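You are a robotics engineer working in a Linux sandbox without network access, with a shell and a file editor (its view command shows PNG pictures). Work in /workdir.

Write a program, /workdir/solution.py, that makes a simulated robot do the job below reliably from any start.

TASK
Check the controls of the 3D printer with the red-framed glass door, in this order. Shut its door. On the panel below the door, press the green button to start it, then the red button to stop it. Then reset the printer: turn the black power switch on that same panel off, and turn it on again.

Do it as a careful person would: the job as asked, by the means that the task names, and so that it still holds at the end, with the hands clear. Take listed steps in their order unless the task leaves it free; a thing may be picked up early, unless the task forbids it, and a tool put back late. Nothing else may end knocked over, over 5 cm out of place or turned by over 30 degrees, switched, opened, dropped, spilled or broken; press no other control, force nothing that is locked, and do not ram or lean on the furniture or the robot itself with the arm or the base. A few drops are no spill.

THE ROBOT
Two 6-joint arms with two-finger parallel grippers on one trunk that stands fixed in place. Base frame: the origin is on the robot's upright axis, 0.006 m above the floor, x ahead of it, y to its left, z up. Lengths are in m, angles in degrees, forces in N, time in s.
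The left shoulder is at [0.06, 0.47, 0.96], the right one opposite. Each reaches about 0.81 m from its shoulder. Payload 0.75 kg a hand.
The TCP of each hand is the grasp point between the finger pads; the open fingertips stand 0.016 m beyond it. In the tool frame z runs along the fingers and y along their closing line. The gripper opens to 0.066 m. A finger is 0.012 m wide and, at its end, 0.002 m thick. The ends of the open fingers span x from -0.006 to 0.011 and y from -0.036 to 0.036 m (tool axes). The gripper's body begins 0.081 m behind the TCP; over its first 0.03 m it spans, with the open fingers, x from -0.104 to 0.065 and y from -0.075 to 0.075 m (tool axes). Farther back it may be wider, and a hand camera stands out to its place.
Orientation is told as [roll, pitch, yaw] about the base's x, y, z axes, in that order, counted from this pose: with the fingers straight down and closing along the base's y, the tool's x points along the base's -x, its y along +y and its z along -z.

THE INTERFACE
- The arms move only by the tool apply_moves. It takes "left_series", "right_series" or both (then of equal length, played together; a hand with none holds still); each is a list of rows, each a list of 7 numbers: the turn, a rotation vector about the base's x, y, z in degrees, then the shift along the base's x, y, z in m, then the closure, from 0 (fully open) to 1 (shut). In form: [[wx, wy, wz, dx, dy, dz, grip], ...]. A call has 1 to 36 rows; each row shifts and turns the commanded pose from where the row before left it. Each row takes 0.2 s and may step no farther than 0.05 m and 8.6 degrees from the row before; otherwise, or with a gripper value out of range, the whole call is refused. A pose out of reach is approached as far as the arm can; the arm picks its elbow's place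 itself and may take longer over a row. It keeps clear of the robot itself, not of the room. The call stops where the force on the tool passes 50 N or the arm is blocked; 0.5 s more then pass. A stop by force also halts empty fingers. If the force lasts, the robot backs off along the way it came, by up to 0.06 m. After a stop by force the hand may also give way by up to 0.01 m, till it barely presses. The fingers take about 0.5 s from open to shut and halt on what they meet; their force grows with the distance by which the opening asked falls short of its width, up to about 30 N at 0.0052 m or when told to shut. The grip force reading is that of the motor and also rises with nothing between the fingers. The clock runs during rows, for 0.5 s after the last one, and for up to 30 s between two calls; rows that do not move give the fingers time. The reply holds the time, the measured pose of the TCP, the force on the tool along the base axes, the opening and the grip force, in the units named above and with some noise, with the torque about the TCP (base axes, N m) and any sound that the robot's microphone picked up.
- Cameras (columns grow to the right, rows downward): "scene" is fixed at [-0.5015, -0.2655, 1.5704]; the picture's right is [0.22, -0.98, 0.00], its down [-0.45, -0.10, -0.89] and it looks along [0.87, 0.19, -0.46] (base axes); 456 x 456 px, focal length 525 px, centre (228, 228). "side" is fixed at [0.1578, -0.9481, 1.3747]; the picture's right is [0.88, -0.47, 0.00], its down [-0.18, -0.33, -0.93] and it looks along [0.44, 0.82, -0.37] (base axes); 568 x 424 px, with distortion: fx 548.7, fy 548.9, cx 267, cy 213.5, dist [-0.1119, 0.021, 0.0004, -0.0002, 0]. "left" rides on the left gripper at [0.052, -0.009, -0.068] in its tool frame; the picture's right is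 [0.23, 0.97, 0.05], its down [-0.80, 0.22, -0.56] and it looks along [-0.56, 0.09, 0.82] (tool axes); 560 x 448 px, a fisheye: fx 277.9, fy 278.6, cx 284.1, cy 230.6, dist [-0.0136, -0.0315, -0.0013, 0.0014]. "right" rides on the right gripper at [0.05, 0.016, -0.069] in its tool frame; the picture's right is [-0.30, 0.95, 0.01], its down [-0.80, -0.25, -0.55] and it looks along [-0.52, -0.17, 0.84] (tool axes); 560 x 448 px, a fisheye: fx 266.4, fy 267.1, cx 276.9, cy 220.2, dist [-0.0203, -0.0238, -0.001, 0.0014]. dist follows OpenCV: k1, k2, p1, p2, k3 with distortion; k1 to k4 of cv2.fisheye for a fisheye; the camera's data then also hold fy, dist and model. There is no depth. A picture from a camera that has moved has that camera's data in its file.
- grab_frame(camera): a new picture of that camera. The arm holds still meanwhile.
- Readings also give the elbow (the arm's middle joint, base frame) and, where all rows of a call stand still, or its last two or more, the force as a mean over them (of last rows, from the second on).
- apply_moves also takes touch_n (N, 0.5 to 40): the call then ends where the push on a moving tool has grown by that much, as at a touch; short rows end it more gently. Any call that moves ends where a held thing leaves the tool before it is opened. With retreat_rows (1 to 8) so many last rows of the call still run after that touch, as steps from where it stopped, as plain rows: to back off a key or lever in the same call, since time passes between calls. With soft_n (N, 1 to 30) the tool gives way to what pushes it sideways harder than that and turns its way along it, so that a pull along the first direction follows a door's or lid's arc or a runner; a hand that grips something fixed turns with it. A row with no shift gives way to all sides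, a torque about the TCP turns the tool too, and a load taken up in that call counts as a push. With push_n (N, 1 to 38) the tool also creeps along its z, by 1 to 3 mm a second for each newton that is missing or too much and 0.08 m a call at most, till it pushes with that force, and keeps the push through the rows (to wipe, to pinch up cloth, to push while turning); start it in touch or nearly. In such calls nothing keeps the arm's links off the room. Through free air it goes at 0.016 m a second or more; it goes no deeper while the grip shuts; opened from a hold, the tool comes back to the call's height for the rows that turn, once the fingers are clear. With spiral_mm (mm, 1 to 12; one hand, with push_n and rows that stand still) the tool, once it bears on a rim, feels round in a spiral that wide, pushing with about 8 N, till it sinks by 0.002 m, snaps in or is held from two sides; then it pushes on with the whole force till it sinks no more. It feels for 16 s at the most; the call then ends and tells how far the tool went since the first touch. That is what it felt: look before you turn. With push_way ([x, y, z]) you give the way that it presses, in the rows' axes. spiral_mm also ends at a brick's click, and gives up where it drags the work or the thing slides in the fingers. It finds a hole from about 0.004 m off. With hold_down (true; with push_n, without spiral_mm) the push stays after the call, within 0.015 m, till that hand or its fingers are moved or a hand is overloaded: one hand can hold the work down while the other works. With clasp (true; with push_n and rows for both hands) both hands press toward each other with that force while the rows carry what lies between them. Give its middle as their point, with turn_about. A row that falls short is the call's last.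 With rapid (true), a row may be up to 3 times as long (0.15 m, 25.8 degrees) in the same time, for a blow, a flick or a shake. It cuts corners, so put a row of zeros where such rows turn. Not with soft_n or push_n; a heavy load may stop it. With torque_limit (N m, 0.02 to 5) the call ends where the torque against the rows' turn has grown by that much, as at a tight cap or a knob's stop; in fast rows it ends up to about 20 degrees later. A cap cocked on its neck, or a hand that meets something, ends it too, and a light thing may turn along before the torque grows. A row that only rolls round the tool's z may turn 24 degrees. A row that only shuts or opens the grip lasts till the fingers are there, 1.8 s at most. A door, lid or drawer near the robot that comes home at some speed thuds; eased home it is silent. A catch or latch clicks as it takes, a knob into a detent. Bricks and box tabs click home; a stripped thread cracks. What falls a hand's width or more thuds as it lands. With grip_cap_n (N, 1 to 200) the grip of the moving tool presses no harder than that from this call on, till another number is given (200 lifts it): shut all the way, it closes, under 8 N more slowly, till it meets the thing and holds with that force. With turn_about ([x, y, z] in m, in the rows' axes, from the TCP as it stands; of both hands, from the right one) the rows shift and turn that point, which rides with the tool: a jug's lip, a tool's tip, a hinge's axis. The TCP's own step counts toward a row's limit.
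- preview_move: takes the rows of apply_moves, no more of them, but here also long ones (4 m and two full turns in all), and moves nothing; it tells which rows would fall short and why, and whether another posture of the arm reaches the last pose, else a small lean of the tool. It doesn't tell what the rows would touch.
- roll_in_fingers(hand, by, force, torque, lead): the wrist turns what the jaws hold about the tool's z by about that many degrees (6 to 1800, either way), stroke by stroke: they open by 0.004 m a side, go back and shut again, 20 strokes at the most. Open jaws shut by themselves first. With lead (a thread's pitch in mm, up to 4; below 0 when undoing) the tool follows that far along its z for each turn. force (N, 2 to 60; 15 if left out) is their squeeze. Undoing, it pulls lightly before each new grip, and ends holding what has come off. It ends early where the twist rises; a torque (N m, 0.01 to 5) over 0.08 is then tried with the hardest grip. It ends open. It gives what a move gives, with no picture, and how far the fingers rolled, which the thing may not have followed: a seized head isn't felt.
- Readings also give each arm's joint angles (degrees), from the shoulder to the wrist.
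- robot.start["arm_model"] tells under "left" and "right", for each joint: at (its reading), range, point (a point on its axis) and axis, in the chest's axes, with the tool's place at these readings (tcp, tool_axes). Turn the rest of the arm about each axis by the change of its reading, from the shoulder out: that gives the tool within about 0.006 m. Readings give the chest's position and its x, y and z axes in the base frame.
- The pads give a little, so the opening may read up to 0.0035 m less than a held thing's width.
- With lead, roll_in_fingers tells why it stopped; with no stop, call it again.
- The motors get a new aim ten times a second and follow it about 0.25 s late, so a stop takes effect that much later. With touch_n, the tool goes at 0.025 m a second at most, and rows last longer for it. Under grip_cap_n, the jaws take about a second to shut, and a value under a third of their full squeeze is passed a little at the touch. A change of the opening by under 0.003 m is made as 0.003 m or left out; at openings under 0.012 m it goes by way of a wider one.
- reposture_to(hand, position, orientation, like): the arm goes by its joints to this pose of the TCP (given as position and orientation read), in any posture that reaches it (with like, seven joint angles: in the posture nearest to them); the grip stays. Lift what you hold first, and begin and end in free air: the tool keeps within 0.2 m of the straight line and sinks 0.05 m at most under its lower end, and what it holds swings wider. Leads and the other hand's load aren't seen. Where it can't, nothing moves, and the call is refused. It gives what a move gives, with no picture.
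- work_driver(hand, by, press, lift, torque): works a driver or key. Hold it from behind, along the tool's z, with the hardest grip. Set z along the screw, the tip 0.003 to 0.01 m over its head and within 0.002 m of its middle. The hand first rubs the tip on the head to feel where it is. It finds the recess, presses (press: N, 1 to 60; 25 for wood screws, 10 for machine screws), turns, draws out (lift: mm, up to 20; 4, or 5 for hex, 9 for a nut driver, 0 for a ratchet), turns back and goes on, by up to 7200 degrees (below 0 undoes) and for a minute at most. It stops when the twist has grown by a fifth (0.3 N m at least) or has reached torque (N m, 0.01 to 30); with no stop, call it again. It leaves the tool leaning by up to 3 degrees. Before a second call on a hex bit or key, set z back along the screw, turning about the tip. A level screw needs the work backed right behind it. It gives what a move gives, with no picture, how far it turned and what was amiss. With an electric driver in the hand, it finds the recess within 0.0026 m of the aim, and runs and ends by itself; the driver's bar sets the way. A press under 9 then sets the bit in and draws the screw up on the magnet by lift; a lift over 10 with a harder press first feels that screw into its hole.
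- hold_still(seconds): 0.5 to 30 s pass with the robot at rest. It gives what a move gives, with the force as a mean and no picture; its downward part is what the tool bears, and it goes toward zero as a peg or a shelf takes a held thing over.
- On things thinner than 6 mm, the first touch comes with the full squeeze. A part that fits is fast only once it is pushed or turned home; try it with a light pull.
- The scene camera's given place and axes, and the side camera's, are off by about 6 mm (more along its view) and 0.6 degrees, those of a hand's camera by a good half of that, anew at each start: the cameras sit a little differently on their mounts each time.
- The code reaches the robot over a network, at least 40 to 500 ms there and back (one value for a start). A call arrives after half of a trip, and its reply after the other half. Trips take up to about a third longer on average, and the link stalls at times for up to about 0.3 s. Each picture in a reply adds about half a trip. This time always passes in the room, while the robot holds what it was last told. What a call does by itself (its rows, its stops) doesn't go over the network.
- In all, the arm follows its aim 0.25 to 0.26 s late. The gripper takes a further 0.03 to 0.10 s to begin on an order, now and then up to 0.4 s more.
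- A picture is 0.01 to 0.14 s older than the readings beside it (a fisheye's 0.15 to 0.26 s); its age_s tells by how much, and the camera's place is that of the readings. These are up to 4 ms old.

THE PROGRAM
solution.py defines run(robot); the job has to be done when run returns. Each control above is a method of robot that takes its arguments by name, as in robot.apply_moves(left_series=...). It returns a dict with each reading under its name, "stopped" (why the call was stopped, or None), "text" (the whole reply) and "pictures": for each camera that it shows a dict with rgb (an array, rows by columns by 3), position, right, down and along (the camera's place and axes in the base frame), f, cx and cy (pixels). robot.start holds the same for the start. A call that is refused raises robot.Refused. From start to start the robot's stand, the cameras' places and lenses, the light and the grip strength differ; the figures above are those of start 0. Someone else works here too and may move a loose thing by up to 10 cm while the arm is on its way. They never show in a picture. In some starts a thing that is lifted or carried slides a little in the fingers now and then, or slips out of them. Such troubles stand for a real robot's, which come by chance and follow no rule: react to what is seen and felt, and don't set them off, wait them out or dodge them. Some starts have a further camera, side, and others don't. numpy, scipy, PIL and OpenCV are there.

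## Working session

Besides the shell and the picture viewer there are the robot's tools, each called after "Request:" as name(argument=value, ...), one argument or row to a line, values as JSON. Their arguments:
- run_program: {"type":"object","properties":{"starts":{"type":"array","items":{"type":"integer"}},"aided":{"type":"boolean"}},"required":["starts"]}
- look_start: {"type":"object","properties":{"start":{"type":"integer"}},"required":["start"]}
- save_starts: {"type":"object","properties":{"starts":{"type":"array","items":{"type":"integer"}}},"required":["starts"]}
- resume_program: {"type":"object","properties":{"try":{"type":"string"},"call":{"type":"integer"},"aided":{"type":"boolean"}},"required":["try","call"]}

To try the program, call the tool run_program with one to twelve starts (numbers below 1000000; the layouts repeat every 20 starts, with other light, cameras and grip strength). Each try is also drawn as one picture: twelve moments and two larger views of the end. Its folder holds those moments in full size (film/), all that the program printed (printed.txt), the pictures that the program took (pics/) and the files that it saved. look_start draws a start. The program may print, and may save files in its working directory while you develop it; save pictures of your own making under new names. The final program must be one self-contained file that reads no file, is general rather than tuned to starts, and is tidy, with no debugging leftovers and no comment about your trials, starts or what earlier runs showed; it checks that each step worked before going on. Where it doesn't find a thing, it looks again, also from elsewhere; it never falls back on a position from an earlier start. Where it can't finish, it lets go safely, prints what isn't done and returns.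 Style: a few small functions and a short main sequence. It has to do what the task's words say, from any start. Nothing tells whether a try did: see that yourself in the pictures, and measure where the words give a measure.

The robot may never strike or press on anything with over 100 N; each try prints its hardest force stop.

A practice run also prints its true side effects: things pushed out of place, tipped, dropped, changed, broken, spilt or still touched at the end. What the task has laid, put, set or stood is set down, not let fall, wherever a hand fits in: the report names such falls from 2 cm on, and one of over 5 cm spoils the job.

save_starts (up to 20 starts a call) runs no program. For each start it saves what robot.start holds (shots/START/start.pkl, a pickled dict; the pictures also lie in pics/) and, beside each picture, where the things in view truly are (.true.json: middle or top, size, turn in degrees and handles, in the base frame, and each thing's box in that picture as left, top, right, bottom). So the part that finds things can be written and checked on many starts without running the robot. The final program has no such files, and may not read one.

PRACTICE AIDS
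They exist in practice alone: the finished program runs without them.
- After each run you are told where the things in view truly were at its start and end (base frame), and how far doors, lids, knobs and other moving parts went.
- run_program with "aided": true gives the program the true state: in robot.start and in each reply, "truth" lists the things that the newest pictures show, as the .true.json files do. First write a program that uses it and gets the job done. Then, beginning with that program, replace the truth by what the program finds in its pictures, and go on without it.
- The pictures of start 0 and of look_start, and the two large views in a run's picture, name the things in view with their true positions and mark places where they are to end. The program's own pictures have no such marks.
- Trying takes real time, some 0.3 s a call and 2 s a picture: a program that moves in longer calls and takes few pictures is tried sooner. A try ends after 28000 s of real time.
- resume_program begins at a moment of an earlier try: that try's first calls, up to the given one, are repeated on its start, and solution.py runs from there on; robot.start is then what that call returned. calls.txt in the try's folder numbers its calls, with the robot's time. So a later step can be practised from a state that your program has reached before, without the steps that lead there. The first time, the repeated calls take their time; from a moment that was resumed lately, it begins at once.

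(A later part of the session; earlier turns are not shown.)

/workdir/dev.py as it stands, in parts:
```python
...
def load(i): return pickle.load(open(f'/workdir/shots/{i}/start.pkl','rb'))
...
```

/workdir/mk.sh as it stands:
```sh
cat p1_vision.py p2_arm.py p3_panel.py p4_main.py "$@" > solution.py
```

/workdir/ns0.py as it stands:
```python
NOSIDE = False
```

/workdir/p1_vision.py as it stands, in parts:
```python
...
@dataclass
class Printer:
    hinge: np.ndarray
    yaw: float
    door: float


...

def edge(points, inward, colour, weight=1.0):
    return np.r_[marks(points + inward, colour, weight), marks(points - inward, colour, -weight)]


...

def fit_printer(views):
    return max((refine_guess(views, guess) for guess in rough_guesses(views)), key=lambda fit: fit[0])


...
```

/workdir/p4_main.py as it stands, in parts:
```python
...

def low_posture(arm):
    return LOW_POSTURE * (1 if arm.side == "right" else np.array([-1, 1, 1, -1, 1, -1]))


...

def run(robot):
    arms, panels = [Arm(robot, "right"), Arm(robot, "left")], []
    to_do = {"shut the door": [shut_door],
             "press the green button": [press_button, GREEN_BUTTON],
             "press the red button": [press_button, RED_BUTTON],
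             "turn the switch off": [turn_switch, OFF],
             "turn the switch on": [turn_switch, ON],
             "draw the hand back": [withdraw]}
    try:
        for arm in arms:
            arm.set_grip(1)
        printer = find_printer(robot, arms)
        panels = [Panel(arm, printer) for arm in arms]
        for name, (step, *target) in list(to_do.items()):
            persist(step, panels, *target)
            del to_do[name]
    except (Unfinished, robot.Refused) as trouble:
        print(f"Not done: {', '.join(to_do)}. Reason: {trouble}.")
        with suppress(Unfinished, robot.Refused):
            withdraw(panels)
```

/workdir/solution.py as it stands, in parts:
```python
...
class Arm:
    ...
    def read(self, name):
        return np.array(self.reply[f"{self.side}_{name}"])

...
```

```bash
cd /workdir && ls runs/018_start58 runs/018_start58/film runs/018_start58/pics; grep -n -i "stop" runs/018_start58/log.txt | cut -c1-500; head -50 runs/018_start58/log.txt | cut -c1-220
```

```text
runs/018_start58:
calls.txt
film
film.png
log.txt
pics
printed.txt
solution.py

runs/018_start58/film:
00_0s.png
01_58s.png
02_67s.png
03_83s.png
04_95s.png
05_111s.png
06_123s.png
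07_147s.png
08_164s.png
09_195s.png
10_219s.png
11_254s.png

runs/018_start58/pics:
000_left.json
000_left.png
000_right.json
000_right.png
000_scene.json
000_scene.png
000_side.json
000_side.png
007_right.json
007_right.png
017_scene.json
017_scene.png
018_side.json
018_side.png
056_scene.json
056_scene.png
057_side.json
057_side.png
072_right.json
072_right.png
074_right.json
074_right.png
101_right.json
101_right.png
105_right.json
105_right.png
123_right.json
123_right.png
127_right.json
127_right.png
146_right.json
146_right.png
150_right.json
150_right.png
153_right.json
153_right.png
162_right.json
162_right.png
165_right.json
165_right.png
169_right.json
169_right.png
172_right.json
172_right.png
181_right.json
181_right.png
19:15 repos l 0 t 71 p [ 428.4 -110.2 1170.7] q [ 60 34 42 -12 40 14] F [-13 22 -12] M [-24 -24 -3] w 0.0 ['stopped (left hand): the force on the tool passed its limit at 50 N (the readings are from after the stop); the commanded pose is now the measured one']
1 apply r 2 t 1 p [ 295.2 -196.5 1160.9] q [ 49 4 65 0 111 49] F [3 5 6] M [-14 15 -1] w 0.0
2 apply l 2 t 3 p [ 300.3 469.7 1157.6] q [ 0 -19 91 0 109 0] F [-3 0 -4] M [-14 -33 -1] w 0.0
# fit_printer 211 [602 232 924] -2.5 83.9
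3 repos r 0 t 22 p [ 332.4 -289.3 1170.9] q [ 34 -6 76 0 105 33] F [11 8 11] M [-12 34 1] w 0.0
4 repos r 0 t 24 p [ 356.7 -384.8 1162.9] q [ 16 -14 86 0 97 16] F [12 4 11] M [-19 34 -9] w 0.0
5 repos r 0 t 25 p [ 321.6 -468.8 1190.4] q [ 0 -29 95 0 90 0] F [9 1 9] M [-8 38 -8] w 0.0
6 pic right
# fit_printer 241 [602 229 923] -2.5 83.8
# plan_swing left [17]
7 repos l 0 t 48 p [ 353.9 414.5 1163. ] q [ 5 -20 93 8 90 -8] F [11 -1 10] M [16 30 3] w 0.0
8 repos l 0 t 49 p [ 374.4 343.8 1179.1] q [ 12 -25 101 18 68 -22] F [11 -1 11] M [18 24 -3] w 0.0
9 repos l 0 t 50 p [ 205.3 280.8 1189.4] q [ 34 -50 118 25 65 -30] F [ 6 -1 11] M [36 21 -8] w 0.0
10 apply l 36 t 58 p [ 290.6 -8.7 1182.7] q [65 2 80 -4 42 5] F [-5 16 -9] M [14 17 -3] w 0.0
11 apply l 31 t 65 p [ 468.2 -122.1 1177.6] q [ 57 38 41 -14 25 15] F [-14 30 -8] M [46 8 23] w 0.0
12 apply l 8 t 67 p [ 433.2 -113. 1168.7] q [ 60 35 40 -12 39 13] F [ 6 -3 2] M [-21 -34 7] w 0.0
13 pic scene
14 pic side
# door_angle 20.9
15 repos l 0 t 71 p [ 428.4 -110.2 1170.7] q [ 60 34 42 -12 40 14] F [-13 22 -12] M [-24 -24 -3] w 0.0 ['stopped (left hand): the force on the tool passed its limit at 50 N (the readings are from after the stop); the com
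16 repos l 0 t 71 p [ 426.7 -111.4 1170.9] q [ 60 34 41 -11 40 14] F [ 6 -10 10] M [35 16 13] w 0.0
17 repos l 0 t 72 p [ 422.1 -114.3 1168.6] q [ 60 34 42 -11 40 14] F [-3 8 -6] M [-26 -18 -10] w 0.0
18 repos l 0 t 73 p [ 418.8 -116.6 1169.8] q [ 61 34 42 -11 40 14] F [ 12 -20 9] M [31 25 6] w 0.0
19 repos l 0 t 74 p [ 415.2 -118.6 1169.5] q [ 61 34 42 -11 40 14] F [ 0 0 -8] M [-27 -24 -2] w 0.0
20 repos l 0 t 74 p [ 410.4 -118.4 1181.2] q [ 61 33 41 -11 40 14] F [ 13 -25 11] M [41 16 9] w 0.0
21 repos l 0 t 75 p [ 404.5 -118.6 1193. ] q [ 62 32 41 -11 39 14] F [ 16 -30 13] M [31 27 6] w 0.0
22 repos l 0 t 76 p [ 400. -118.4 1199.7] q [ 62 32 41 -11 39 14] F [ 8 -13 2] M [ -7 -18 2] w 0.0
23 repos l 0 t 77 p [ 394.3 -117.1 1212.7] q [ 62 31 41 -11 39 14] F [ 16 -31 15] M [42 20 5] w 0.0
24 repos l 0 t 78 p [ 346.6 -102. 1292.4] q [65 23 42 -9 38 15] F [ 12 -26 18] M [45 9 11] w 0.0
25 repos l 0 t 79 p [ 297.5 -76.7 1365.9] q [68 17 42 -8 38 17] F [ 8 -22 20] M [32 0 10] w 0.0
26 repos l 0 t 80 p [ 249.5 -37.7 1433.9] q [71 9 42 -7 38 18] F [ 6 -21 23] M [38 2 14] w 0.0
27 repos l 0 t 80 p [ 204.4 9.2 1493.5] q [74 2 43 -6 38 20] F [ 3 -12 13] M [14 -6 9] w 0.0
28 repos l 0 t 81 p [ 161.6 70.2 1549. ] q [77 -5 43 -5 37 22] F [ 5 -12 24] M [19 11 -6] w 0.0
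29 repos l 0 t 82 p [ 126. 138.4 1594. ] q [ 80 -12 44 -3 37 22] F [ 3 -9 25] M [33 1 5] w 0.0
30 repos l 0 t 83 p [ 170.4 121.2 1554.6] q [ 73 -12 49 -1 40 21] F [-1 -4 14] M [-7 -3 6] w 0.0
31 repos l 0 t 84 p [ 222.3 112.7 1509.5] q [ 65 -12 53 1 44 20] F [-1 -2 9] M [-29 -19 9] w 0.0
32 repos l 0 t 85 p [ 276.5 114.3 1459.5] q [ 58 -11 57 3 48 19] F [ 0 -2 9] M [-29 -20 7] w 0.0
33 repos l 0 t 86 p [ 328.4 128.9 1407.4] q [ 50 -10 61 6 52 18] F [ 1 -2 8] M [-23 -22 6] w 0.0
34 repos l 0 t 87 p [ 373.7 155.6 1356.1] q [42 -9 66 7 56 16] F [ 0 -3 8] M [-24 -31 14] w 0.0
35 repos l 0 t 88 p [ 412.2 192.3 1304.6] q [35 -8 70 9 60 16] F [ 1 -3 8] M [-16 -33 10] w 0.0
36 repos l 0 t 89 p [ 439.1 236.2 1256.1] q [27 -8 74 11 64 14] F [-1 0 4] M [-13 -35 14] w 0.0
37 repos l 0 t 90 p [ 455.7 284.1 1210.5] q [19 -7 79 14 68 13] F [ 2 -2 6] M [ -5 -35 15] w 0.0
38 repos l 0 t 91 p [ 324.3 468.1 1192.1] q [ 0 -29 94 0 90 0] F [10 0 11] M [-11 -33 -3] w 0.0
# plan_swing left [17]
# plan_swing right [5]
39 repos r 0 t 95 p [ 360.4 -416.3 1198.7] q [ 15 -24 92 -7 83 8] F [ -8 -4 -10] M [ 1 41 2] w 0.0
40 repos r 0 t 96 p [ 386.9 -340.5 1214.6] q [ 29 -20 88 -14 76 16] F [ -8 -5 -10] M [-10 40 -5] w 0.0
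41 repos r 0 t 97 p [ 366.3 -247.1 1245.2] q [ 45 -18 85 -18 69 22] F [-4 -4 -5] M [-26 32 -10] w 0.0
42 repos r 0 t 98 p [ 313.5 -159.9 1278.4] q [ 60 -17 83 -22 62 28] F [ -3 -9 -10] M [-25 34 -8] w 0.0
43 repos r 0 t 99 p [ 372.6 -109.9 1191.3] q [ 58 -5 86 -27 53 35] F [-1 2 6] M [-21 31 -12] w 0.0
44 apply r 16 t 103 p [ 531.6 -167.4 1182.6] q [ 38 9 72 -19 47 22] F [-13 -9 -9] M [-22 22 -13] w 0.0
```

```bash
cd /workdir && python3 - <<'E'
import re
p='p4_main.py'; s=open(p).read()
s=s.replace('''def run(robot):
    arms,''','''def run(robot):
    """Find the printer and do the steps in their order; on a failure, tell what is left and draw back."""
    arms,''')
s=s.replace('''def low_posture(arm):
    return''','''def low_posture(arm):
    """A posture with the hand low and its fingers about level, mirrored for the left arm."""
    return''')
open(p,'w').write(s)
p='p1_vision.py'; s=open(p).read()
s=s.replace('''def edge(points, inward, colour, weight=1.0):
''','''def edge(points, inward, colour, weight=1.0):
    """Marks that expect a colour on the inner side of these points and not on the outer."""
''')
s=s.replace('''def fit_printer(views):
''','''def fit_printer(views):
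    """(How well it fits, the printer) for the best fit to all these views."""
''')
s=s.replace('''class Printer:
''','''class Printer:
    """The foot of the door's hinge in the base frame, the printer's heading, and how far its door stands open."""
''')
open(p,'w').write(s)
E
sh mk.sh && python3 -c "import solution" && awk 'length>120' solution.py | wc -l; grep -n -E "open\(|say\(|pickle|truth|print\(" solution.py; python3 -m pyflakes solution.py 2>&1 | head; ls shots/3 shots/3/pics; python3 - <<'E'
import json,glob
f=sorted(glob.glob('/workdir/shots/3/**/*scene*.true.json',recursive=True))[0]
d=json.load(open(f))
print(str(d)[:1500])
E
```

```text
0
798:        print(f"Not done: {', '.join(to_do)}. Reason: {trouble}.")
python3.13: No module named pyflakes
shots/3:
pics
start.pkl

shots/3/pics:
000_left.json
000_left.png
000_left.true.json
000_right.json
000_right.png
000_right.true.json
000_scene.json
000_scene.png
000_scene.true.json
000_side.json
000_side.png
000_side.true.json
{'time_s': 0.0, 'things': [{'name': 'test printer door', 'centre': [0.444, 0.147, 1.098], 'handles': [[0.259, 0.117, 1.051]], 'moves': 'turns', 'axis': [0.0, 0.0, -1.0], 'pivot': [0.644, 0.235, 0.916], 'now': 66.7, 'shut_open': [0.0, 110.0], 'box': [32, 0, 372, 283]}, {'name': 'test printer print cube button', 'centre': [0.633, 0.013, 0.871], 'handles': [[0.628, 0.013, 0.871]], 'moves': 'slides', 'axis': [1.0, -0.02, 0.0], 'now': -0.0, 'shut_open': [0.0, 0.004], 'box': [341, 324, 348, 339]}, {'name': 'test printer stop button', 'centre': [0.632, -0.055, 0.871], 'handles': [[0.627, -0.055, 0.871]], 'moves': 'slides', 'axis': [1.0, -0.02, 0.0], 'now': -0.0, 'shut_open': [0.0, 0.004], 'box': [346, 361, 353, 377]}, {'name': 'test printer power switch', 'centre': [0.621, -0.122, 0.871], 'handles':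 [[0.616, -0.122, 0.871]], 'moves': 'turns', 'axis': [1.0, -0.02, 0.0], 'pivot': [0.636, -0.123, 0.871], 'now': 90.0, 'shut_open': [0.0, 90.0], 'box': [339, 400, 364, 421]}]}
```

Request:
run_program(
  starts=[100],
)

```text
start 100: the program ran to its end; ended at 240 s after 150 calls; force stops 0; side effects: none; picture: runs/019_start100/film.png
truly, at the start (base frame, m): test printer door middle [0.447, -0.051, 1.091], turned to 90.1 degrees (shut 0.0, open 110.0); test printer print cube button middle [0.666, -0.26, 0.864], slid to -0.0 (shut 0.0, open 0.004); test printer stop button middle [0.668, -0.328, 0.864], slid to -0.0 (shut 0.0, open 0.004); test printer power switch middle [0.661, -0.396, 0.864], turned to 90.0 degrees (shut 0.0, open 90.0); viewing booth lamp dial middle [0.636, 0.58, 1.269], turned to 0.0 degrees (shut 0.0, open 150.0)
truly, at the end (base frame, m): test printer door middle [0.679, -0.256, 1.091], turned to -0.0 degrees (shut 0.0, open 110.0); test printer print cube button middle [0.666, -0.26, 0.864], slid to -0.0 (shut 0.0, open 0.004); test printer stop button middle [0.668, -0.328, 0.864], slid to -0.0 (shut 0.0, open 0.004); test printer power switch middle [0.661, -0.396, 0.864], turned to 90.0 degrees (shut 0.0, open 90.0); viewing booth lamp dial middle [0.636, 0.58, 1.269], turned to 0.0 degrees (shut 0.0, open 150.0)
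truly, parts that move: test printer door turns from 0 (shut) to 110 (open) degrees: 90.1 at the start, -0 to 90.1 on the way, -0 at the end; test printer print cube button slides from 0 (shut) to 4 (open) mm: -0 at the start, -0 to 4 on the way, -0 at the end; test printer stop button slides from 0 (shut) to 4 (open) mm: -0 at the start, -0 to 4 on the way, -0 at the end; test printer power switch turns from 0 (shut) to 90 (open) degrees: 90 at the start, -0 to 90 on the way, 90 at the end; viewing booth lamp dial turns from 0 (shut) to 150 (open) degrees: 0 at the start, 0 to 0 on the way, 0 at the end; test printer print head slides from 0 (shut) to 260 (open) mm: 0 at the start, 0 to 0 on the way, 0 at the end
```

View /workdir/runs/019_start100/film.png

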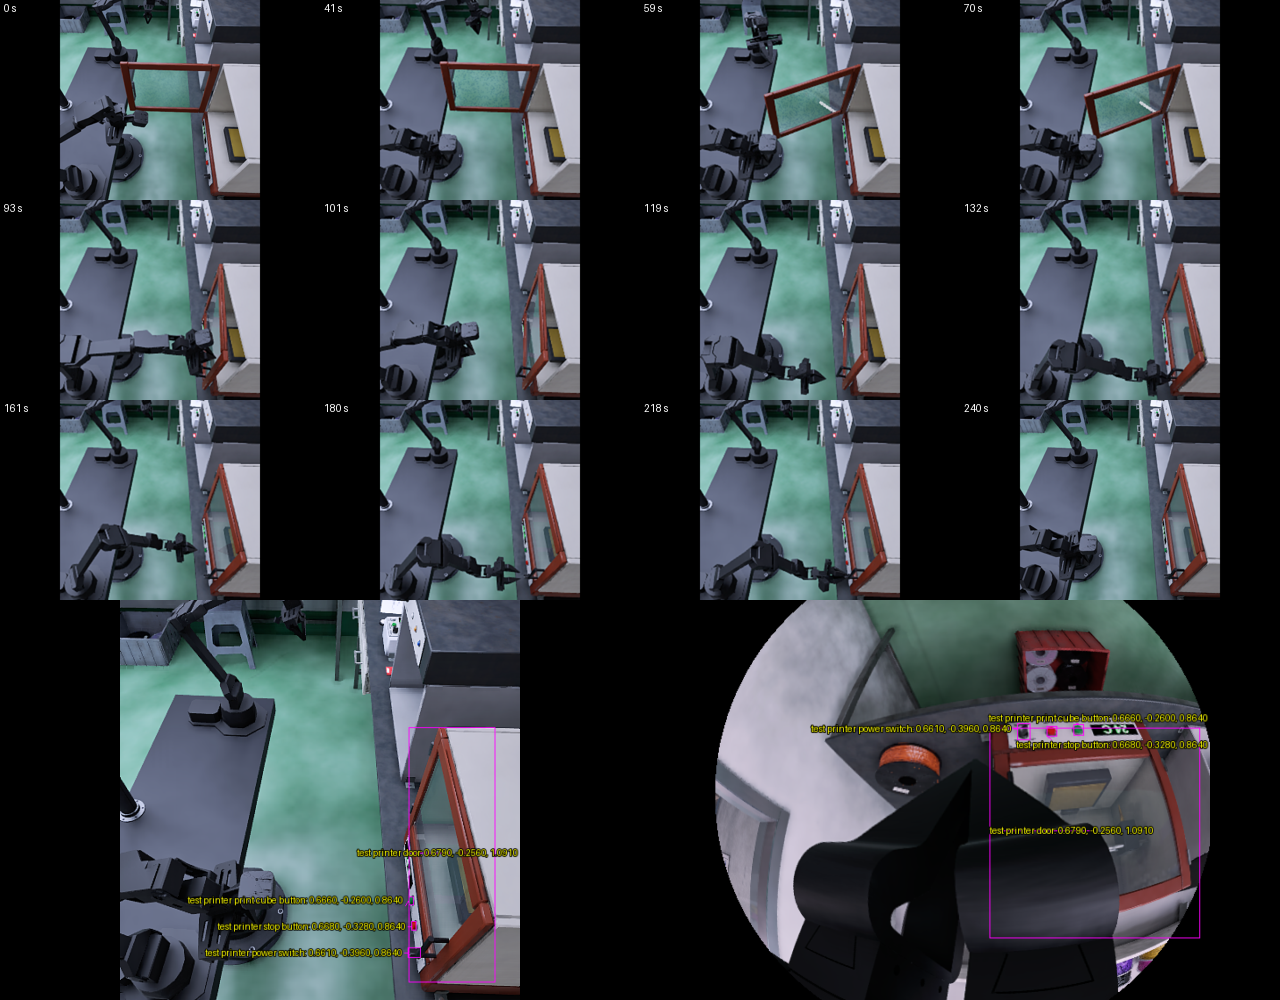

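Request:
run_program(
  starts=[101,102,103,104,105,106,107,108,109,110],
)

```text
start 101: the program ran to its end; ended at 290 s after 157 calls; force stops 0; side effects: none; picture: runs/020_start101/film.png
truly, at the start (base frame, m): test printer door middle [0.313, 0.151, 1.093], turned to 91.2 degrees (shut 0.0, open 110.0); test printer print cube button middle [0.524, -0.072, 0.865], slid to -0.0 (shut 0.0, open 0.004); test printer stop button middle [0.523, -0.139, 0.865], slid to -0.0 (shut 0.0, open 0.004); test printer power switch middle [0.514, -0.207, 0.865], turned to 90.0 degrees (shut 0.0, open 90.0)
truly, at the end (base frame, m): test printer door middle [0.537, -0.068, 1.093], turned to -0.0 degrees (shut 0.0, open 110.0); test printer print cube button middle [0.524, -0.072, 0.865], slid to -0.0 (shut 0.0, open 0.004); test printer stop button middle [0.523, -0.139, 0.865], slid to -0.0 (shut 0.0, open 0.004); test printer power switch middle [0.514, -0.207, 0.865], turned to 90.0 degrees (shut 0.0, open 90.0)
truly, parts that move: test printer door turns from 0 (shut) to 110 (open) degrees: 91.2 at the start, 0 to 91.2 on the way, -0 at the end; test printer print cube button slides from 0 (shut) to 4 (open) mm: -0 at the start, -0 to 4 on the way, -0 at the end; test printer stop button slides from 0 (shut) to 4 (open) mm: -0 at the start, -0 to 4 on the way, -0 at the end; test printer power switch turns from 0 (shut) to 90 (open) degrees: 90 at the start, -0 to 90 on the way, 90 at the end; test printer print head slides from 0 (shut) to 260 (open) mm: 0 at the start, 0 to 0 on the way, 0 at the end

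start 102: the program ran to its end; ended at 253 s after 167 calls; force stops 0; side effects: none; picture: runs/020_start102/film.png
truly, at the start (base frame, m): test printer door middle [0.444, 0.197, 1.103], turned to 84.5 degrees (shut 0.0, open 110.0); test printer print cube button middle [0.631, -0.021, 0.876], slid to -0.0 (shut 0.0, open 0.004); test printer stop button middle [0.623, -0.089, 0.876], slid to -0.0 (shut 0.0, open 0.004); test printer power switch middle [0.606, -0.155, 0.876], turned to 90.0 degrees (shut 0.0, open 90.0)
truly, at the end (base frame, m): test printer door middle [0.644, -0.019, 1.103], turned to 0.0 degrees (shut 0.0, open 110.0); test printer print cube button middle [0.631, -0.021, 0.876], slid to -0.0 (shut 0.0, open 0.004); test printer stop button middle [0.623, -0.089, 0.876], slid to -0.0 (shut 0.0, open 0.004); test printer power switch middle [0.606, -0.155, 0.876], turned to 90.0 degrees (shut 0.0, open 90.0)
truly, parts that move: test printer door turns from 0 (shut) to 110 (open) degrees: 84.5 at the start, 0 to 84.5 on the way, 0 at the end; test printer print cube button slides from 0 (shut) to 4 (open) mm: -0 at the start, -0 to 4 on the way, -0 at the end; test printer stop button slides from 0 (shut) to 4 (open) mm: -0 at the start, -0 to 4 on the way, -0 at the end; test printer power switch turns from 0 (shut) to 90 (open) degrees: 90 at the start, -0 to 90 on the way, 90 at the end; test printer print head slides from 0 (shut) to 260 (open) mm: 0 at the start, 0 to 0 on the way, 0 at the end

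start 103: the program ran to its end; ended at 262 s after 159 calls; force stops 0; side effects: none; picture: runs/020_start103/film.png
truly, at the start (base frame, m): test printer door middle [0.444, 0.147, 1.098], turned to 66.7 degrees (shut 0.0, open 110.0); test printer print cube button middle [0.633, 0.013, 0.871], slid to -0.0 (shut 0.0, open 0.004); test printer stop button middle [0.632, -0.055, 0.871], slid to -0.0 (shut 0.0, open 0.004); test printer power switch middle [0.621, -0.122, 0.871], turned to 90.0 degrees (shut 0.0, open 90.0)
truly, at the end (base frame, m): test printer door middle [0.646, 0.017, 1.098], turned to 0.0 degrees (shut 0.0, open 110.0); test printer print cube button middle [0.633, 0.013, 0.871], slid to -0.0 (shut 0.0, open 0.004); test printer stop button middle [0.632, -0.055, 0.871], slid to -0.0 (shut 0.0, open 0.004); test printer power switch middle [0.621, -0.122, 0.871], turned to 90.0 degrees (shut 0.0, open 90.0)
truly, parts that move: test printer door turns from 0 (shut) to 110 (open) degrees: 66.7 at the start, 0 to 66.7 on the way, 0 at the end; test printer print cube button slides from 0 (shut) to 4 (open) mm: -0 at the start, -0 to 4 on the way, -0 at the end; test printer stop button slides from 0 (shut) to 4 (open) mm: -0 at the start, -0 to 4 on the way, -0 at the end; test printer power switch turns from 0 (shut) to 90 (open) degrees: 90 at the start, -0 to 90 on the way, 90 at the end; test printer print head slides from 0 (shut) to 260 (open) mm: 0 at the start, 0 to 0 on the way, 0 at the end

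start 104: the program ran to its end; ended at 239 s after 153 calls; force stops 0; side effects: none; picture: runs/020_start104/film.png
truly, at the start (base frame, m): test printer door middle [0.544, -0.353, 1.105], turned to 63.3 degrees (shut 0.0, open 110.0); test printer print cube button middle [0.571, -0.572, 0.877], slid to -0.0 (shut 0.0, open 0.004); test printer stop button middle [0.519, -0.615, 0.877], slid to -0.0 (shut 0.0, open 0.004); test printer power switch middle [0.461, -0.651, 0.877], turned to 90.0 degrees (shut 0.0, open 90.0)
truly, at the end (base frame, m): test printer door middle [0.583, -0.579, 1.105], turned to -0.0 degrees (shut 0.0, open 110.0); test printer print cube button middle [0.571, -0.572, 0.877], slid to -0.0 (shut 0.0, open 0.004); test printer stop button middle [0.519, -0.615, 0.877], slid to -0.0 (shut 0.0, open 0.004); test printer power switch middle [0.461, -0.651, 0.877], turned to 90.0 degrees (shut 0.0, open 90.0)
truly, parts that move: test printer door turns from 0 (shut) to 110 (open) degrees: 63.3 at the start, -0 to 63.3 on the way, -0 at the end; test printer print cube button slides from 0 (shut) to 4 (open) mm: -0 at the start, -0 to 4 on the way, -0 at the end; test printer stop button slides from 0 (shut) to 4 (open) mm: -0 at the start, -0 to 4 on the way, -0 at the end; test printer power switch turns from 0 (shut) to 90 (open) degrees: 90 at the start, -0 to 90 on the way, 90 at the end; test printer print head slides from 0 (shut) to 260 (open) mm: 0 at the start, 0 to 0 on the way, 0 at the end

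start 105: the program ran to its end; ended at 267 s after 154 calls; force stops 0; side effects: none; picture: runs/020_start105/film.png
truly, at the start (base frame, m): test printer door middle [0.42, 0.17, 1.104], turned to 97.5 degrees (shut 0.0, open 110.0); test printer print cube button middle [0.654, -0.053, 0.877], slid to -0.0 (shut 0.0, open 0.004); test printer stop button middle [0.66, -0.12, 0.877], slid to -0.0 (shut 0.0, open 0.004); test printer power switch middle [0.658, -0.189, 0.877], turned to 90.0 degrees (shut 0.0, open 90.0); viewing booth lamp dial middle [0.572, 0.784, 1.282], turned to 0.0 degrees (shut 0.0, open 150.0)
truly, at the end (base frame, m): test printer door middle [0.667, -0.048, 1.104], turned to -0.0 degrees (shut 0.0, open 110.0); test printer print cube button middle [0.654, -0.053, 0.877], slid to -0.0 (shut 0.0, open 0.004); test printer stop button middle [0.66, -0.12, 0.877], slid to -0.0 (shut 0.0, open 0.004); test printer power switch middle [0.658, -0.189, 0.877], turned to 90.0 degrees (shut 0.0, open 90.0); viewing booth lamp dial middle [0.572, 0.784, 1.282], turned to 0.0 degrees (shut 0.0, open 150.0)
truly, parts that move: test printer door turns from 0 (shut) to 110 (open) degrees: 97.5 at the start, -0 to 97.5 on the way, -0 at the end; test printer print cube button slides from 0 (shut) to 4 (open) mm: -0 at the start, -0 to 4 on the way, -0 at the end; test printer stop button slides from 0 (shut) to 4 (open) mm: -0 at the start, -0 to 4 on the way, -0 at the end; test printer power switch turns from 0 (shut) to 90 (open) degrees: 90 at the start, -0 to 90 on the way, 90 at the end; viewing booth lamp dial turns from 0 (shut) to 150 (open) degrees: 0 at the start, 0 to 0 on the way, 0 at the end; test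 printer print head slides from 0 (shut) to 260 (open) mm: 0 at the start, 0 to 0 on the way, 0 at the end

start 106: the program ran to its end; ended at 264 s after 161 calls; force stops 0; side effects: none; picture: runs/020_start106/film.png
truly, at the start (base frame, m): test printer door middle [0.308, 0.158, 1.087], turned to 86.5 degrees (shut 0.0, open 110.0); test printer print cube button middle [0.518, -0.047, 0.86], slid to -0.0 (shut 0.0, open 0.004); test printer stop button middle [0.517, -0.114, 0.86], slid to -0.0 (shut 0.0, open 0.004); test printer power switch middle [0.507, -0.182, 0.86], turned to 90.0 degrees (shut 0.0, open 90.0); viewing booth lamp dial middle [0.524, 0.794, 1.265], turned to 0.0 degrees (shut 0.0, open 150.0)
truly, at the end (base frame, m): test printer door middle [0.531, -0.043, 1.087], turned to 0.0 degrees (shut 0.0, open 110.0); test printer print cube button middle [0.518, -0.047, 0.86], slid to -0.0 (shut 0.0, open 0.004); test printer stop button middle [0.517, -0.114, 0.86], slid to -0.0 (shut 0.0, open 0.004); test printer power switch middle [0.507, -0.182, 0.86], turned to 90.0 degrees (shut 0.0, open 90.0); viewing booth lamp dial middle [0.524, 0.794, 1.265], turned to 0.0 degrees (shut 0.0, open 150.0)
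truly, parts that move: test printer door turns from 0 (shut) to 110 (open) degrees: 86.5 at the start, 0 to 86.5 on the way, 0 at the end; test printer print cube button slides from 0 (shut) to 4 (open) mm: -0 at the start, -0 to 4 on the way, -0 at the end; test printer stop button slides from 0 (shut) to 4 (open) mm: -0 at the start, -0 to 4 on the way, -0 at the end; test printer power switch turns from 0 (shut) to 90 (open) degrees: 90 at the start, -0 to 90 on the way, 90 at the end; viewing booth lamp dial turns from 0 (shut) to 150 (open) degrees: 0 at the start, 0 to 0 on the way, 0 at the end; test printer print head slides from 0 (shut) to 260 (open) mm: 0 at the start, 0 to 0 on the way, 0 at the end

start 107: the program ran to its end; ended at 260 s after 156 calls; force stops 0; side effects: none; picture: runs/020_start107/film.png
truly, at the start (base frame, m): test printer door middle [0.438, 0.139, 1.09], turned to 66.8 degrees (shut 0.0, open 110.0); test printer print cube button middle [0.631, 0.011, 0.862], slid to -0.0 (shut 0.0, open 0.004); test printer stop button middle [0.632, -0.057, 0.862], slid to -0.0 (shut 0.0, open 0.004); test printer power switch middle [0.623, -0.125, 0.862], turned to 90.0 degrees (shut 0.0, open 90.0)
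truly, at the end (base frame, m): test printer door middle [0.644, 0.015, 1.09], turned to 0.0 degrees (shut 0.0, open 110.0); test printer print cube button middle [0.631, 0.011, 0.862], slid to -0.0 (shut 0.0, open 0.004); test printer stop button middle [0.632, -0.057, 0.862], slid to -0.0 (shut 0.0, open 0.004); test printer power switch middle [0.623, -0.125, 0.862], turned to 90.0 degrees (shut 0.0, open 90.0)
truly, parts that move: test printer door turns from 0 (shut) to 110 (open) degrees: 66.8 at the start, 0 to 66.8 on the way, 0 at the end; test printer print cube button slides from 0 (shut) to 4 (open) mm: -0 at the start, -0 to 4 on the way, -0 at the end; test printer stop button slides from 0 (shut) to 4 (open) mm: -0 at the start, -0 to 4 on the way, -0 at the end; test printer power switch turns from 0 (shut) to 90 (open) degrees: 90 at the start, -0 to 90 on the way, 90 at the end; test printer print head slides from 0 (shut) to 260 (open) mm: 0 at the start, 0 to 0 on the way, 0 at the end

start 108: the program ran to its end; ended at 407 s after 219 calls; force stops 1, the hardest at 50 N; side effects: none; picture: runs/020_start108/film.png
truly, at the start (base frame, m): test printer door middle [0.433, 0.321, 1.095], turned to 110.0 degrees (shut 0.0, open 110.0); test printer print cube button middle [0.659, 0.049, 0.868], slid to -0.0 (shut 0.0, open 0.004); test printer stop button middle [0.665, -0.018, 0.868], slid to -0.0 (shut 0.0, open 0.004); test printer power switch middle [0.662, -0.087, 0.868], turned to 90.0 degrees (shut 0.0, open 90.0)
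truly, at the end (base frame, m): test printer door middle [0.672, 0.054, 1.095], turned to 0.0 degrees (shut 0.0, open 110.0); test printer print cube button middle [0.659, 0.049, 0.868], slid to -0.0 (shut 0.0, open 0.004); test printer stop button middle [0.665, -0.018, 0.868], slid to -0.0 (shut 0.0, open 0.004); test printer power switch middle [0.662, -0.087, 0.868], turned to 90.0 degrees (shut 0.0, open 90.0)
truly, parts that move: test printer door turns from 0 (shut) to 110 (open) degrees: 110 at the start, 0 to 110 on the way, 0 at the end; test printer print cube button slides from 0 (shut) to 4 (open) mm: -0 at the start, -0 to 4 on the way, -0 at the end; test printer stop button slides from 0 (shut) to 4 (open) mm: -0 at the start, -0 to 4 on the way, -0 at the end; test printer power switch turns from 0 (shut) to 90 (open) degrees: 90 at the start, -0 to 90 on the way, 90 at the end; test printer print head slides from 0 (shut) to 260 (open) mm: 0 at the start, 0 to 0 on the way, 0 at the end

start 109: the program ran to its end; ended at 263 s after 147 calls; force stops 0; side effects: none; picture: runs/020_start109/film.png
truly, at the start (base frame, m): test printer door middle [0.475, -0.299, 1.101], turned to 60.3 degrees (shut 0.0, open 110.0); test printer print cube button middle [0.503, -0.508, 0.874], slid to -0.0 (shut 0.0, open 0.004); test printer stop button middle [0.45, -0.55, 0.874], slid to -0.0 (shut 0.0, open 0.004); test printer power switch middle [0.391, -0.585, 0.874], turned to 90.0 degrees (shut 0.0, open 90.0); build plate middle [0.632, -0.659, 0.97], turned 38.0 degrees; test printer print head middle [0.738, -0.568, 1.101], slid to 0.0 (shut 0.0, open 0.26)
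truly, at the end (base frame, m): test printer door middle [0.514, -0.515, 1.101], turned to -0.0 degrees (shut 0.0, open 110.0); test printer print cube button middle [0.503, -0.508, 0.874], slid to -0.0 (shut 0.0, open 0.004); test printer stop button middle [0.45, -0.55, 0.874], slid to -0.0 (shut 0.0, open 0.004); test printer power switch middle [0.391, -0.585, 0.874], turned to 90.0 degrees (shut 0.0, open 90.0); build plate middle [0.632, -0.659, 0.97], turned 38.0 degrees
truly, parts that move: test printer door turns from 0 (shut) to 110 (open) degrees: 60.3 at the start, -0 to 60.3 on the way, -0 at the end; test printer print cube button slides from 0 (shut) to 4 (open) mm: -0 at the start, -0 to 4 on the way, -0 at the end; test printer stop button slides from 0 (shut) to 4 (open) mm: -0 at the start, -0 to 4 on the way, -0 at the end; test printer power switch turns from 0 (shut) to 90 (open) degrees: 90 at the start, -0 to 90 on the way, 90 at the end; test printer print head slides from 0 (shut) to 260 (open) mm: 0 at the start, 0 to 0 on the way, 0 at the end

start 110: the program ran to its end; ended at 270 s after 158 calls; force stops 0; side effects: none; picture: runs/020_start110/film.png
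truly, at the start (base frame, m): test printer door middle [0.479, 0.046, 1.091], turned to 73.5 degrees (shut 0.0, open 110.0); test printer print cube button middle [0.676, -0.113, 0.864], slid to -0.0 (shut 0.0, open 0.004); test printer stop button middle [0.674, -0.181, 0.864], slid to -0.0 (shut 0.0, open 0.004); test printer power switch middle [0.663, -0.248, 0.864], turned to 90.0 degrees (shut 0.0, open 90.0)
truly, at the end (base frame, m): test printer door middle [0.69, -0.11, 1.091], turned to -0.0 degrees (shut 0.0, open 110.0); test printer print cube button middle [0.676, -0.113, 0.864], slid to -0.0 (shut 0.0, open 0.004); test printer stop button middle [0.674, -0.181, 0.864], slid to -0.0 (shut 0.0, open 0.004); test printer power switch middle [0.663, -0.248, 0.864], turned to 90.0 degrees (shut 0.0, open 90.0)
truly, parts that move: test printer door turns from 0 (shut) to 110 (open) degrees: 73.5 at the start, 0 to 73.5 on the way, -0 at the end; test printer print cube button slides from 0 (shut) to 4 (open) mm: -0 at the start, -0 to 4 on the way, -0 at the end; test printer stop button slides from 0 (shut) to 4 (open) mm: -0 at the start, -0 to 4 on the way, -0 at the end; test printer power switch turns from 0 (shut) to 90 (open) degrees: 90 at the start, -0 to 90 on the way, 90 at the end; test printer print head slides from 0 (shut) to 260 (open) mm: 0 at the start, 0 to 0 on the way, 0 at the end
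```

```bash
cd /workdir && wc -c runs/020_start*/printed.txt | head -12; head -5 runs/020_start108/calls.txt | cut -c1-300; grep -n -i stop runs/020_start108/calls.txt | cut -c1-300; awk '{print}' runs/020_start108/calls.txt | cut -c1-70 | awk 'NR%1==0' | paste - - - | column -t -s$'\t' | cut -c1-200 | head -80
```

```text
0 runs/020_start101/printed.txt
0 runs/020_start102/printed.txt
0 runs/020_start103/printed.txt
0 runs/020_start104/printed.txt
0 runs/020_start105/printed.txt
0 runs/020_start106/printed.txt
0 runs/020_start107/printed.txt
0 runs/020_start108/printed.txt
0 runs/020_start109/printed.txt
0 runs/020_start110/printed.txt
0 total
1 1.6 s apply_moves
2 3.3 s apply_moves
3 22.4 s reposture_to
4 23.9 s reposture_to
5 25.3 s reposture_tobash: column: command not found
```

View /workdir/runs/020_start108/film.png

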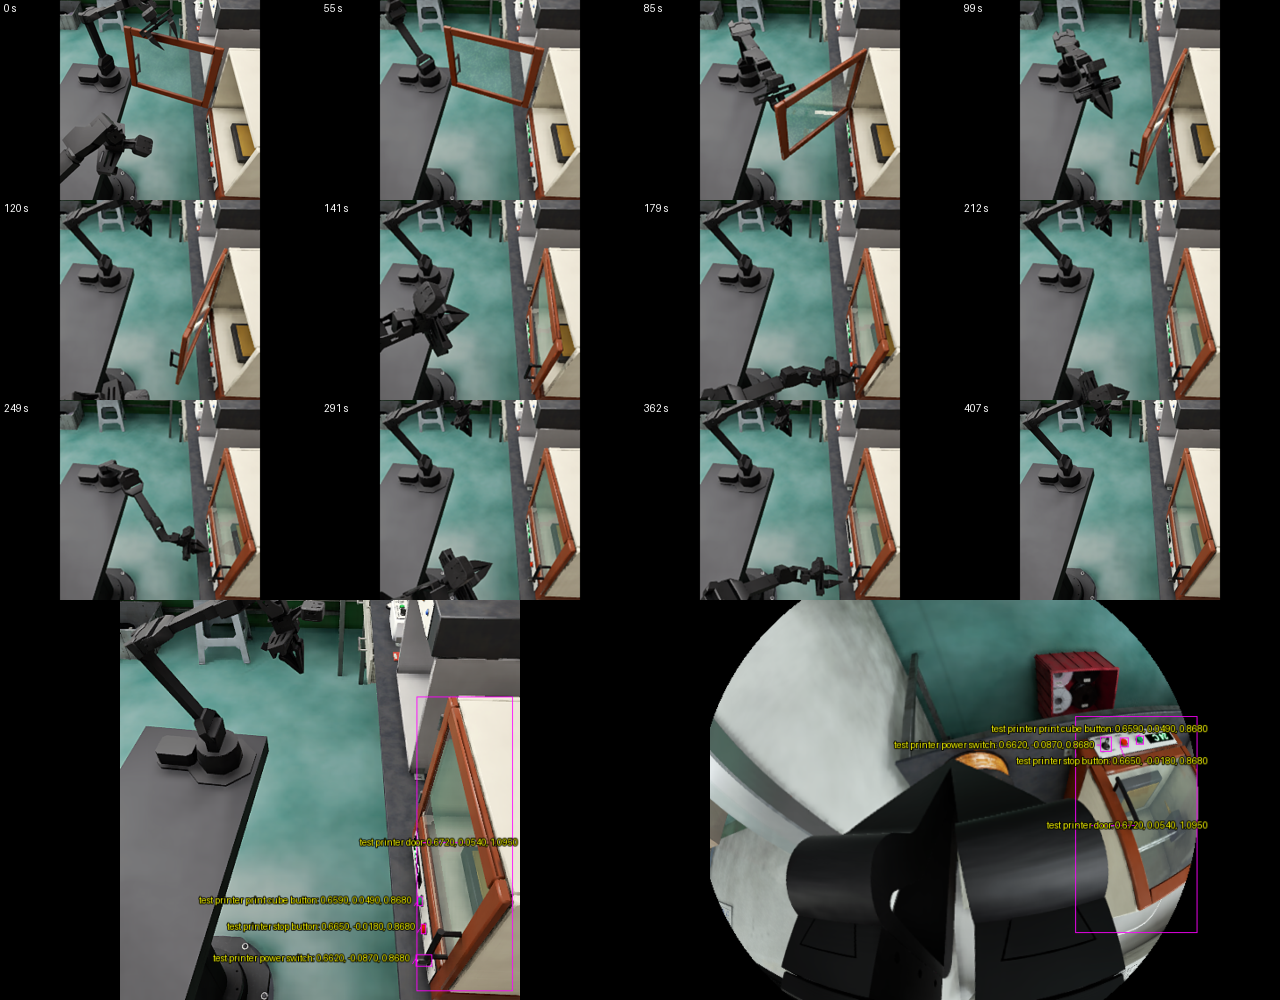

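```bash
cd /workdir && cp solution.py final_a.py && sh mk.sh spy.py ns0.py && echo ok
```

```text
ok
```

Request:
run_program(
  starts=[108],
)

```text
start 108: the program ran to its end; ended at 406 s after 214 calls; force stops 0; side effects: none; picture: runs/021_start108/film.png
truly, at the start (base frame, m): test printer door middle [0.433, 0.321, 1.095], turned to 110.0 degrees (shut 0.0, open 110.0); test printer print cube button middle [0.659, 0.049, 0.868], slid to -0.0 (shut 0.0, open 0.004); test printer stop button middle [0.665, -0.018, 0.868], slid to -0.0 (shut 0.0, open 0.004); test printer power switch middle [0.662, -0.087, 0.868], turned to 90.0 degrees (shut 0.0, open 90.0)
truly, at the end (base frame, m): test printer door middle [0.672, 0.054, 1.095], turned to -0.0 degrees (shut 0.0, open 110.0); test printer print cube button middle [0.659, 0.049, 0.868], slid to -0.0 (shut 0.0, open 0.004); test printer stop button middle [0.665, -0.018, 0.868], slid to -0.0 (shut 0.0, open 0.004); test printer power switch middle [0.662, -0.087, 0.868], turned to 90.0 degrees (shut 0.0, open 90.0)
truly, parts that move: test printer door turns from 0 (shut) to 110 (open) degrees: 110 at the start, -0 to 110 on the way, -0 at the end; test printer print cube button slides from 0 (shut) to 4 (open) mm: -0 at the start, -0 to 4 on the way, -0 at the end; test printer stop button slides from 0 (shut) to 4 (open) mm: -0 at the start, -0 to 4 on the way, -0 at the end; test printer power switch turns from 0 (shut) to 90 (open) degrees: 90 at the start, -0 to 90 on the way, 90 at the end; test printer print head slides from 0 (shut) to 260 (open) mm: 0 at the start, 0 to 0 on the way, 0 at the end
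```

```bash
cd /workdir && python3 - <<'E'
from itertools import groupby
import re, numpy as np
for r in ('020','021'):
    L=[l.split() for l in open(f'runs/{r}_start108/calls.txt')]
    out=[]
    for k,g in groupby(L,key=lambda l:l[3]):
        g=list(g); out.append(f"{k[0]}{len(g)}@{g[0][0]}")
    print(r,' '.join(out))
for l in open('runs/021_start108/log.txt'):
    m=re.search(r'F \[([^\]]*)\]',l)
    if m:
        F=np.linalg.norm([float(x) for x in m.group(1).split()])
        if F>34: print(round(F),l[:150].strip())
    elif 'DONE' in l or 'push' in l: print(l.strip())
E
```

```text
020 a2@1 r3@3 g1@6 r16@7 a4@23 g2@27 r19@29 a2@48 g2@50 r16@52 a1@68 g1@69 a1@70 g1@71 a24@72 r16@96 a1@112 g1@113 a1@114 g1@115 a1@116 g1@117 a2@118 g1@120 a14@121 r1@135 a3@136 r18@139 a1@157 g1@158 a1@159 g1@160 a1@161 g1@162 a2@163 g1@165 a14@166 g1@180 a2@181 g1@183 a2@184 g1@186 a7@187 g1@194 a2@195 g1@197 a2@198 g1@200 a7@201 g1@208 a2@209 r9@211
021 a2@1 r3@3 g1@6 r15@7 a4@22 g2@26 r16@28 a2@44 g2@46 r16@48 a1@64 g1@65 a1@66 g1@67 a23@68 r16@91 a1@107 g1@108 a1@109 g1@110 a1@111 g1@112 a2@113 g1@115 a2@116 g1@118 a16@119 r17@135 a1@152 g1@153 a1@154 g1@155 a1@156 g1@157 a2@158 g1@160 a14@161 g1@175 a2@176 g1@178 a2@179 g1@181 a7@182 g1@189 a2@190 g1@192 a2@193 g1@195 a7@196 g1@203 a2@204 r9@206
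35 28 repos l 0 t 96 p [ 454.7 -83.9 1188.6] q [56 32 41 -8 41 11] F [ 19 -27 12] M [-23 -24 0] w 0.0
# swing_door DONE
# face_panel DONE
# push True [ 3 -2 -4]
# shut_door DONE
# face_panel DONE
34 129 apply l 1 t 257 p [637.5 37.2 875. ] q [ 48 63 50 85 -43 -65] F [-24 23 8] M [ 14 -26 37] w 0.0 ['heard: click']
42 131 apply l 1 t 259 p [638.5 37.2 874.7] q [ 48 63 50 85 -43 -66] F [-32 26 9] M [ 4 0 -13] w 0.0
# push True [ 0 0 -2]
# press_button DONE
# face_panel DONE
36 171 apply r 1 t 322 p [638.6 -19.3 879.5] q [ 47 63 50 81 -38 -68] F [-25 -24 9] M [-7 -7 10] w 0.0
# push True [0 0 0]
# press_button DONE
# turn_switch DONE
# turn_switch DONE
```

```bash
cd /workdir && cat > solution.py <<'E'
def run(robot):
    print(robot.start["text"])
E
```

```text
(no output)
```

Request:
resume_program(
  try="020_start108",
  call=134,
)

```text
start 108: the program ran to its end; ended at 261 s after 0 calls; force stops 1, the hardest at 50 N; side effects: printer start is still touched; picture: runs/022_start108/film.png
truly, at the start (base frame, m): test printer door middle [0.433, 0.321, 1.095], turned to 110.0 degrees (shut 0.0, open 110.0); test printer print cube button middle [0.659, 0.049, 0.868], slid to -0.0 (shut 0.0, open 0.004); test printer stop button middle [0.665, -0.018, 0.868], slid to -0.0 (shut 0.0, open 0.004); test printer power switch middle [0.662, -0.087, 0.868], turned to 90.0 degrees (shut 0.0, open 90.0)
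truly, at the end (base frame, m): test printer door middle [0.672, 0.054, 1.095], turned to 0.0 degrees (shut 0.0, open 110.0); test printer print cube button middle [0.662, 0.049, 0.868], slid to 0.0026 (shut 0.0, open 0.004); test printer stop button middle [0.665, -0.018, 0.868], slid to -0.0 (shut 0.0, open 0.004); test printer power switch middle [0.662, -0.087, 0.868], turned to 90.0 degrees (shut 0.0, open 90.0); build plate middle [0.857, 0.073, 0.965], turned 95.0 degrees; test printer print head middle [0.84, 0.212, 1.095], slid to 0.0 (shut 0.0, open 0.26)
truly, parts that move: test printer door turns from 0 (shut) to 110 (open) degrees: 110 at the start, 0 to 110 on the way, 0 at the end; test printer print cube button slides from 0 (shut) to 4 (open) mm: -0 at the start, -0 to 4 on the way, 2.6 at the end; test printer stop button slides from 0 (shut) to 4 (open) mm: -0 at the start, -0 to -0 on the way, -0 at the end; test printer power switch turns from 0 (shut) to 90 (open) degrees: 90 at the start, 90 to 90 on the way, 90 at the end; test printer print head slides from 0 (shut) to 260 (open) mm: 0 at the start, 0 to 0 on the way, 0 at the end
time_s: 261.0
left_position: [0.6368, 0.0341, 0.874]
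left_orientation: [-19.9, -75.5, 16.7]
left_force: [0.0, -4.2, 0.3]
left_moment: [-0.01, 0.03, -0.14]
left_grip_width: 0.0004
left_grasp_force: 1.1
left_joint angles: [47.8, 63.6, 0.0, 49.8, 84.9, -42.6, -65.2]
left_elbow: [0.2579, 0.2511, 1.0401]
right_position: [0.3227, -0.4693, 1.1901]
right_orientation: [0.1, -24.2, 0.0]
right_force: [-4.3, -0.1, -9.5]
right_moment: [-0.06, -0.32, -0.04]
right_grip_width: 0.0
right_grasp_force: 23.3
right_joint angles: [0.1, -29.0, 0.0, 95.2, 0.0, 89.7, 0.1]
right_elbow: [-0.033, -0.4701, 1.2507]
left joints allow a turn about the tool's z of: [110.0, -240.0]
chest position: [-0.0001, 0.0, 0.96]
chest axes: [[1.0, -0.0001, 0.0002], [0.0001, 1.0, 0.0], [-0.0002, 0.0, 1.0]]
stops so far: 1, the hardest at 50 N
stopped in row 1 (left hand): the force on the tool passed its limit at 50 N (the readings are from after the stop); the commanded pose is now the measured one
```

```bash
cd /workdir && sh mk.sh && cmp solution.py final_a.py && echo restored
```

```text
restored
```

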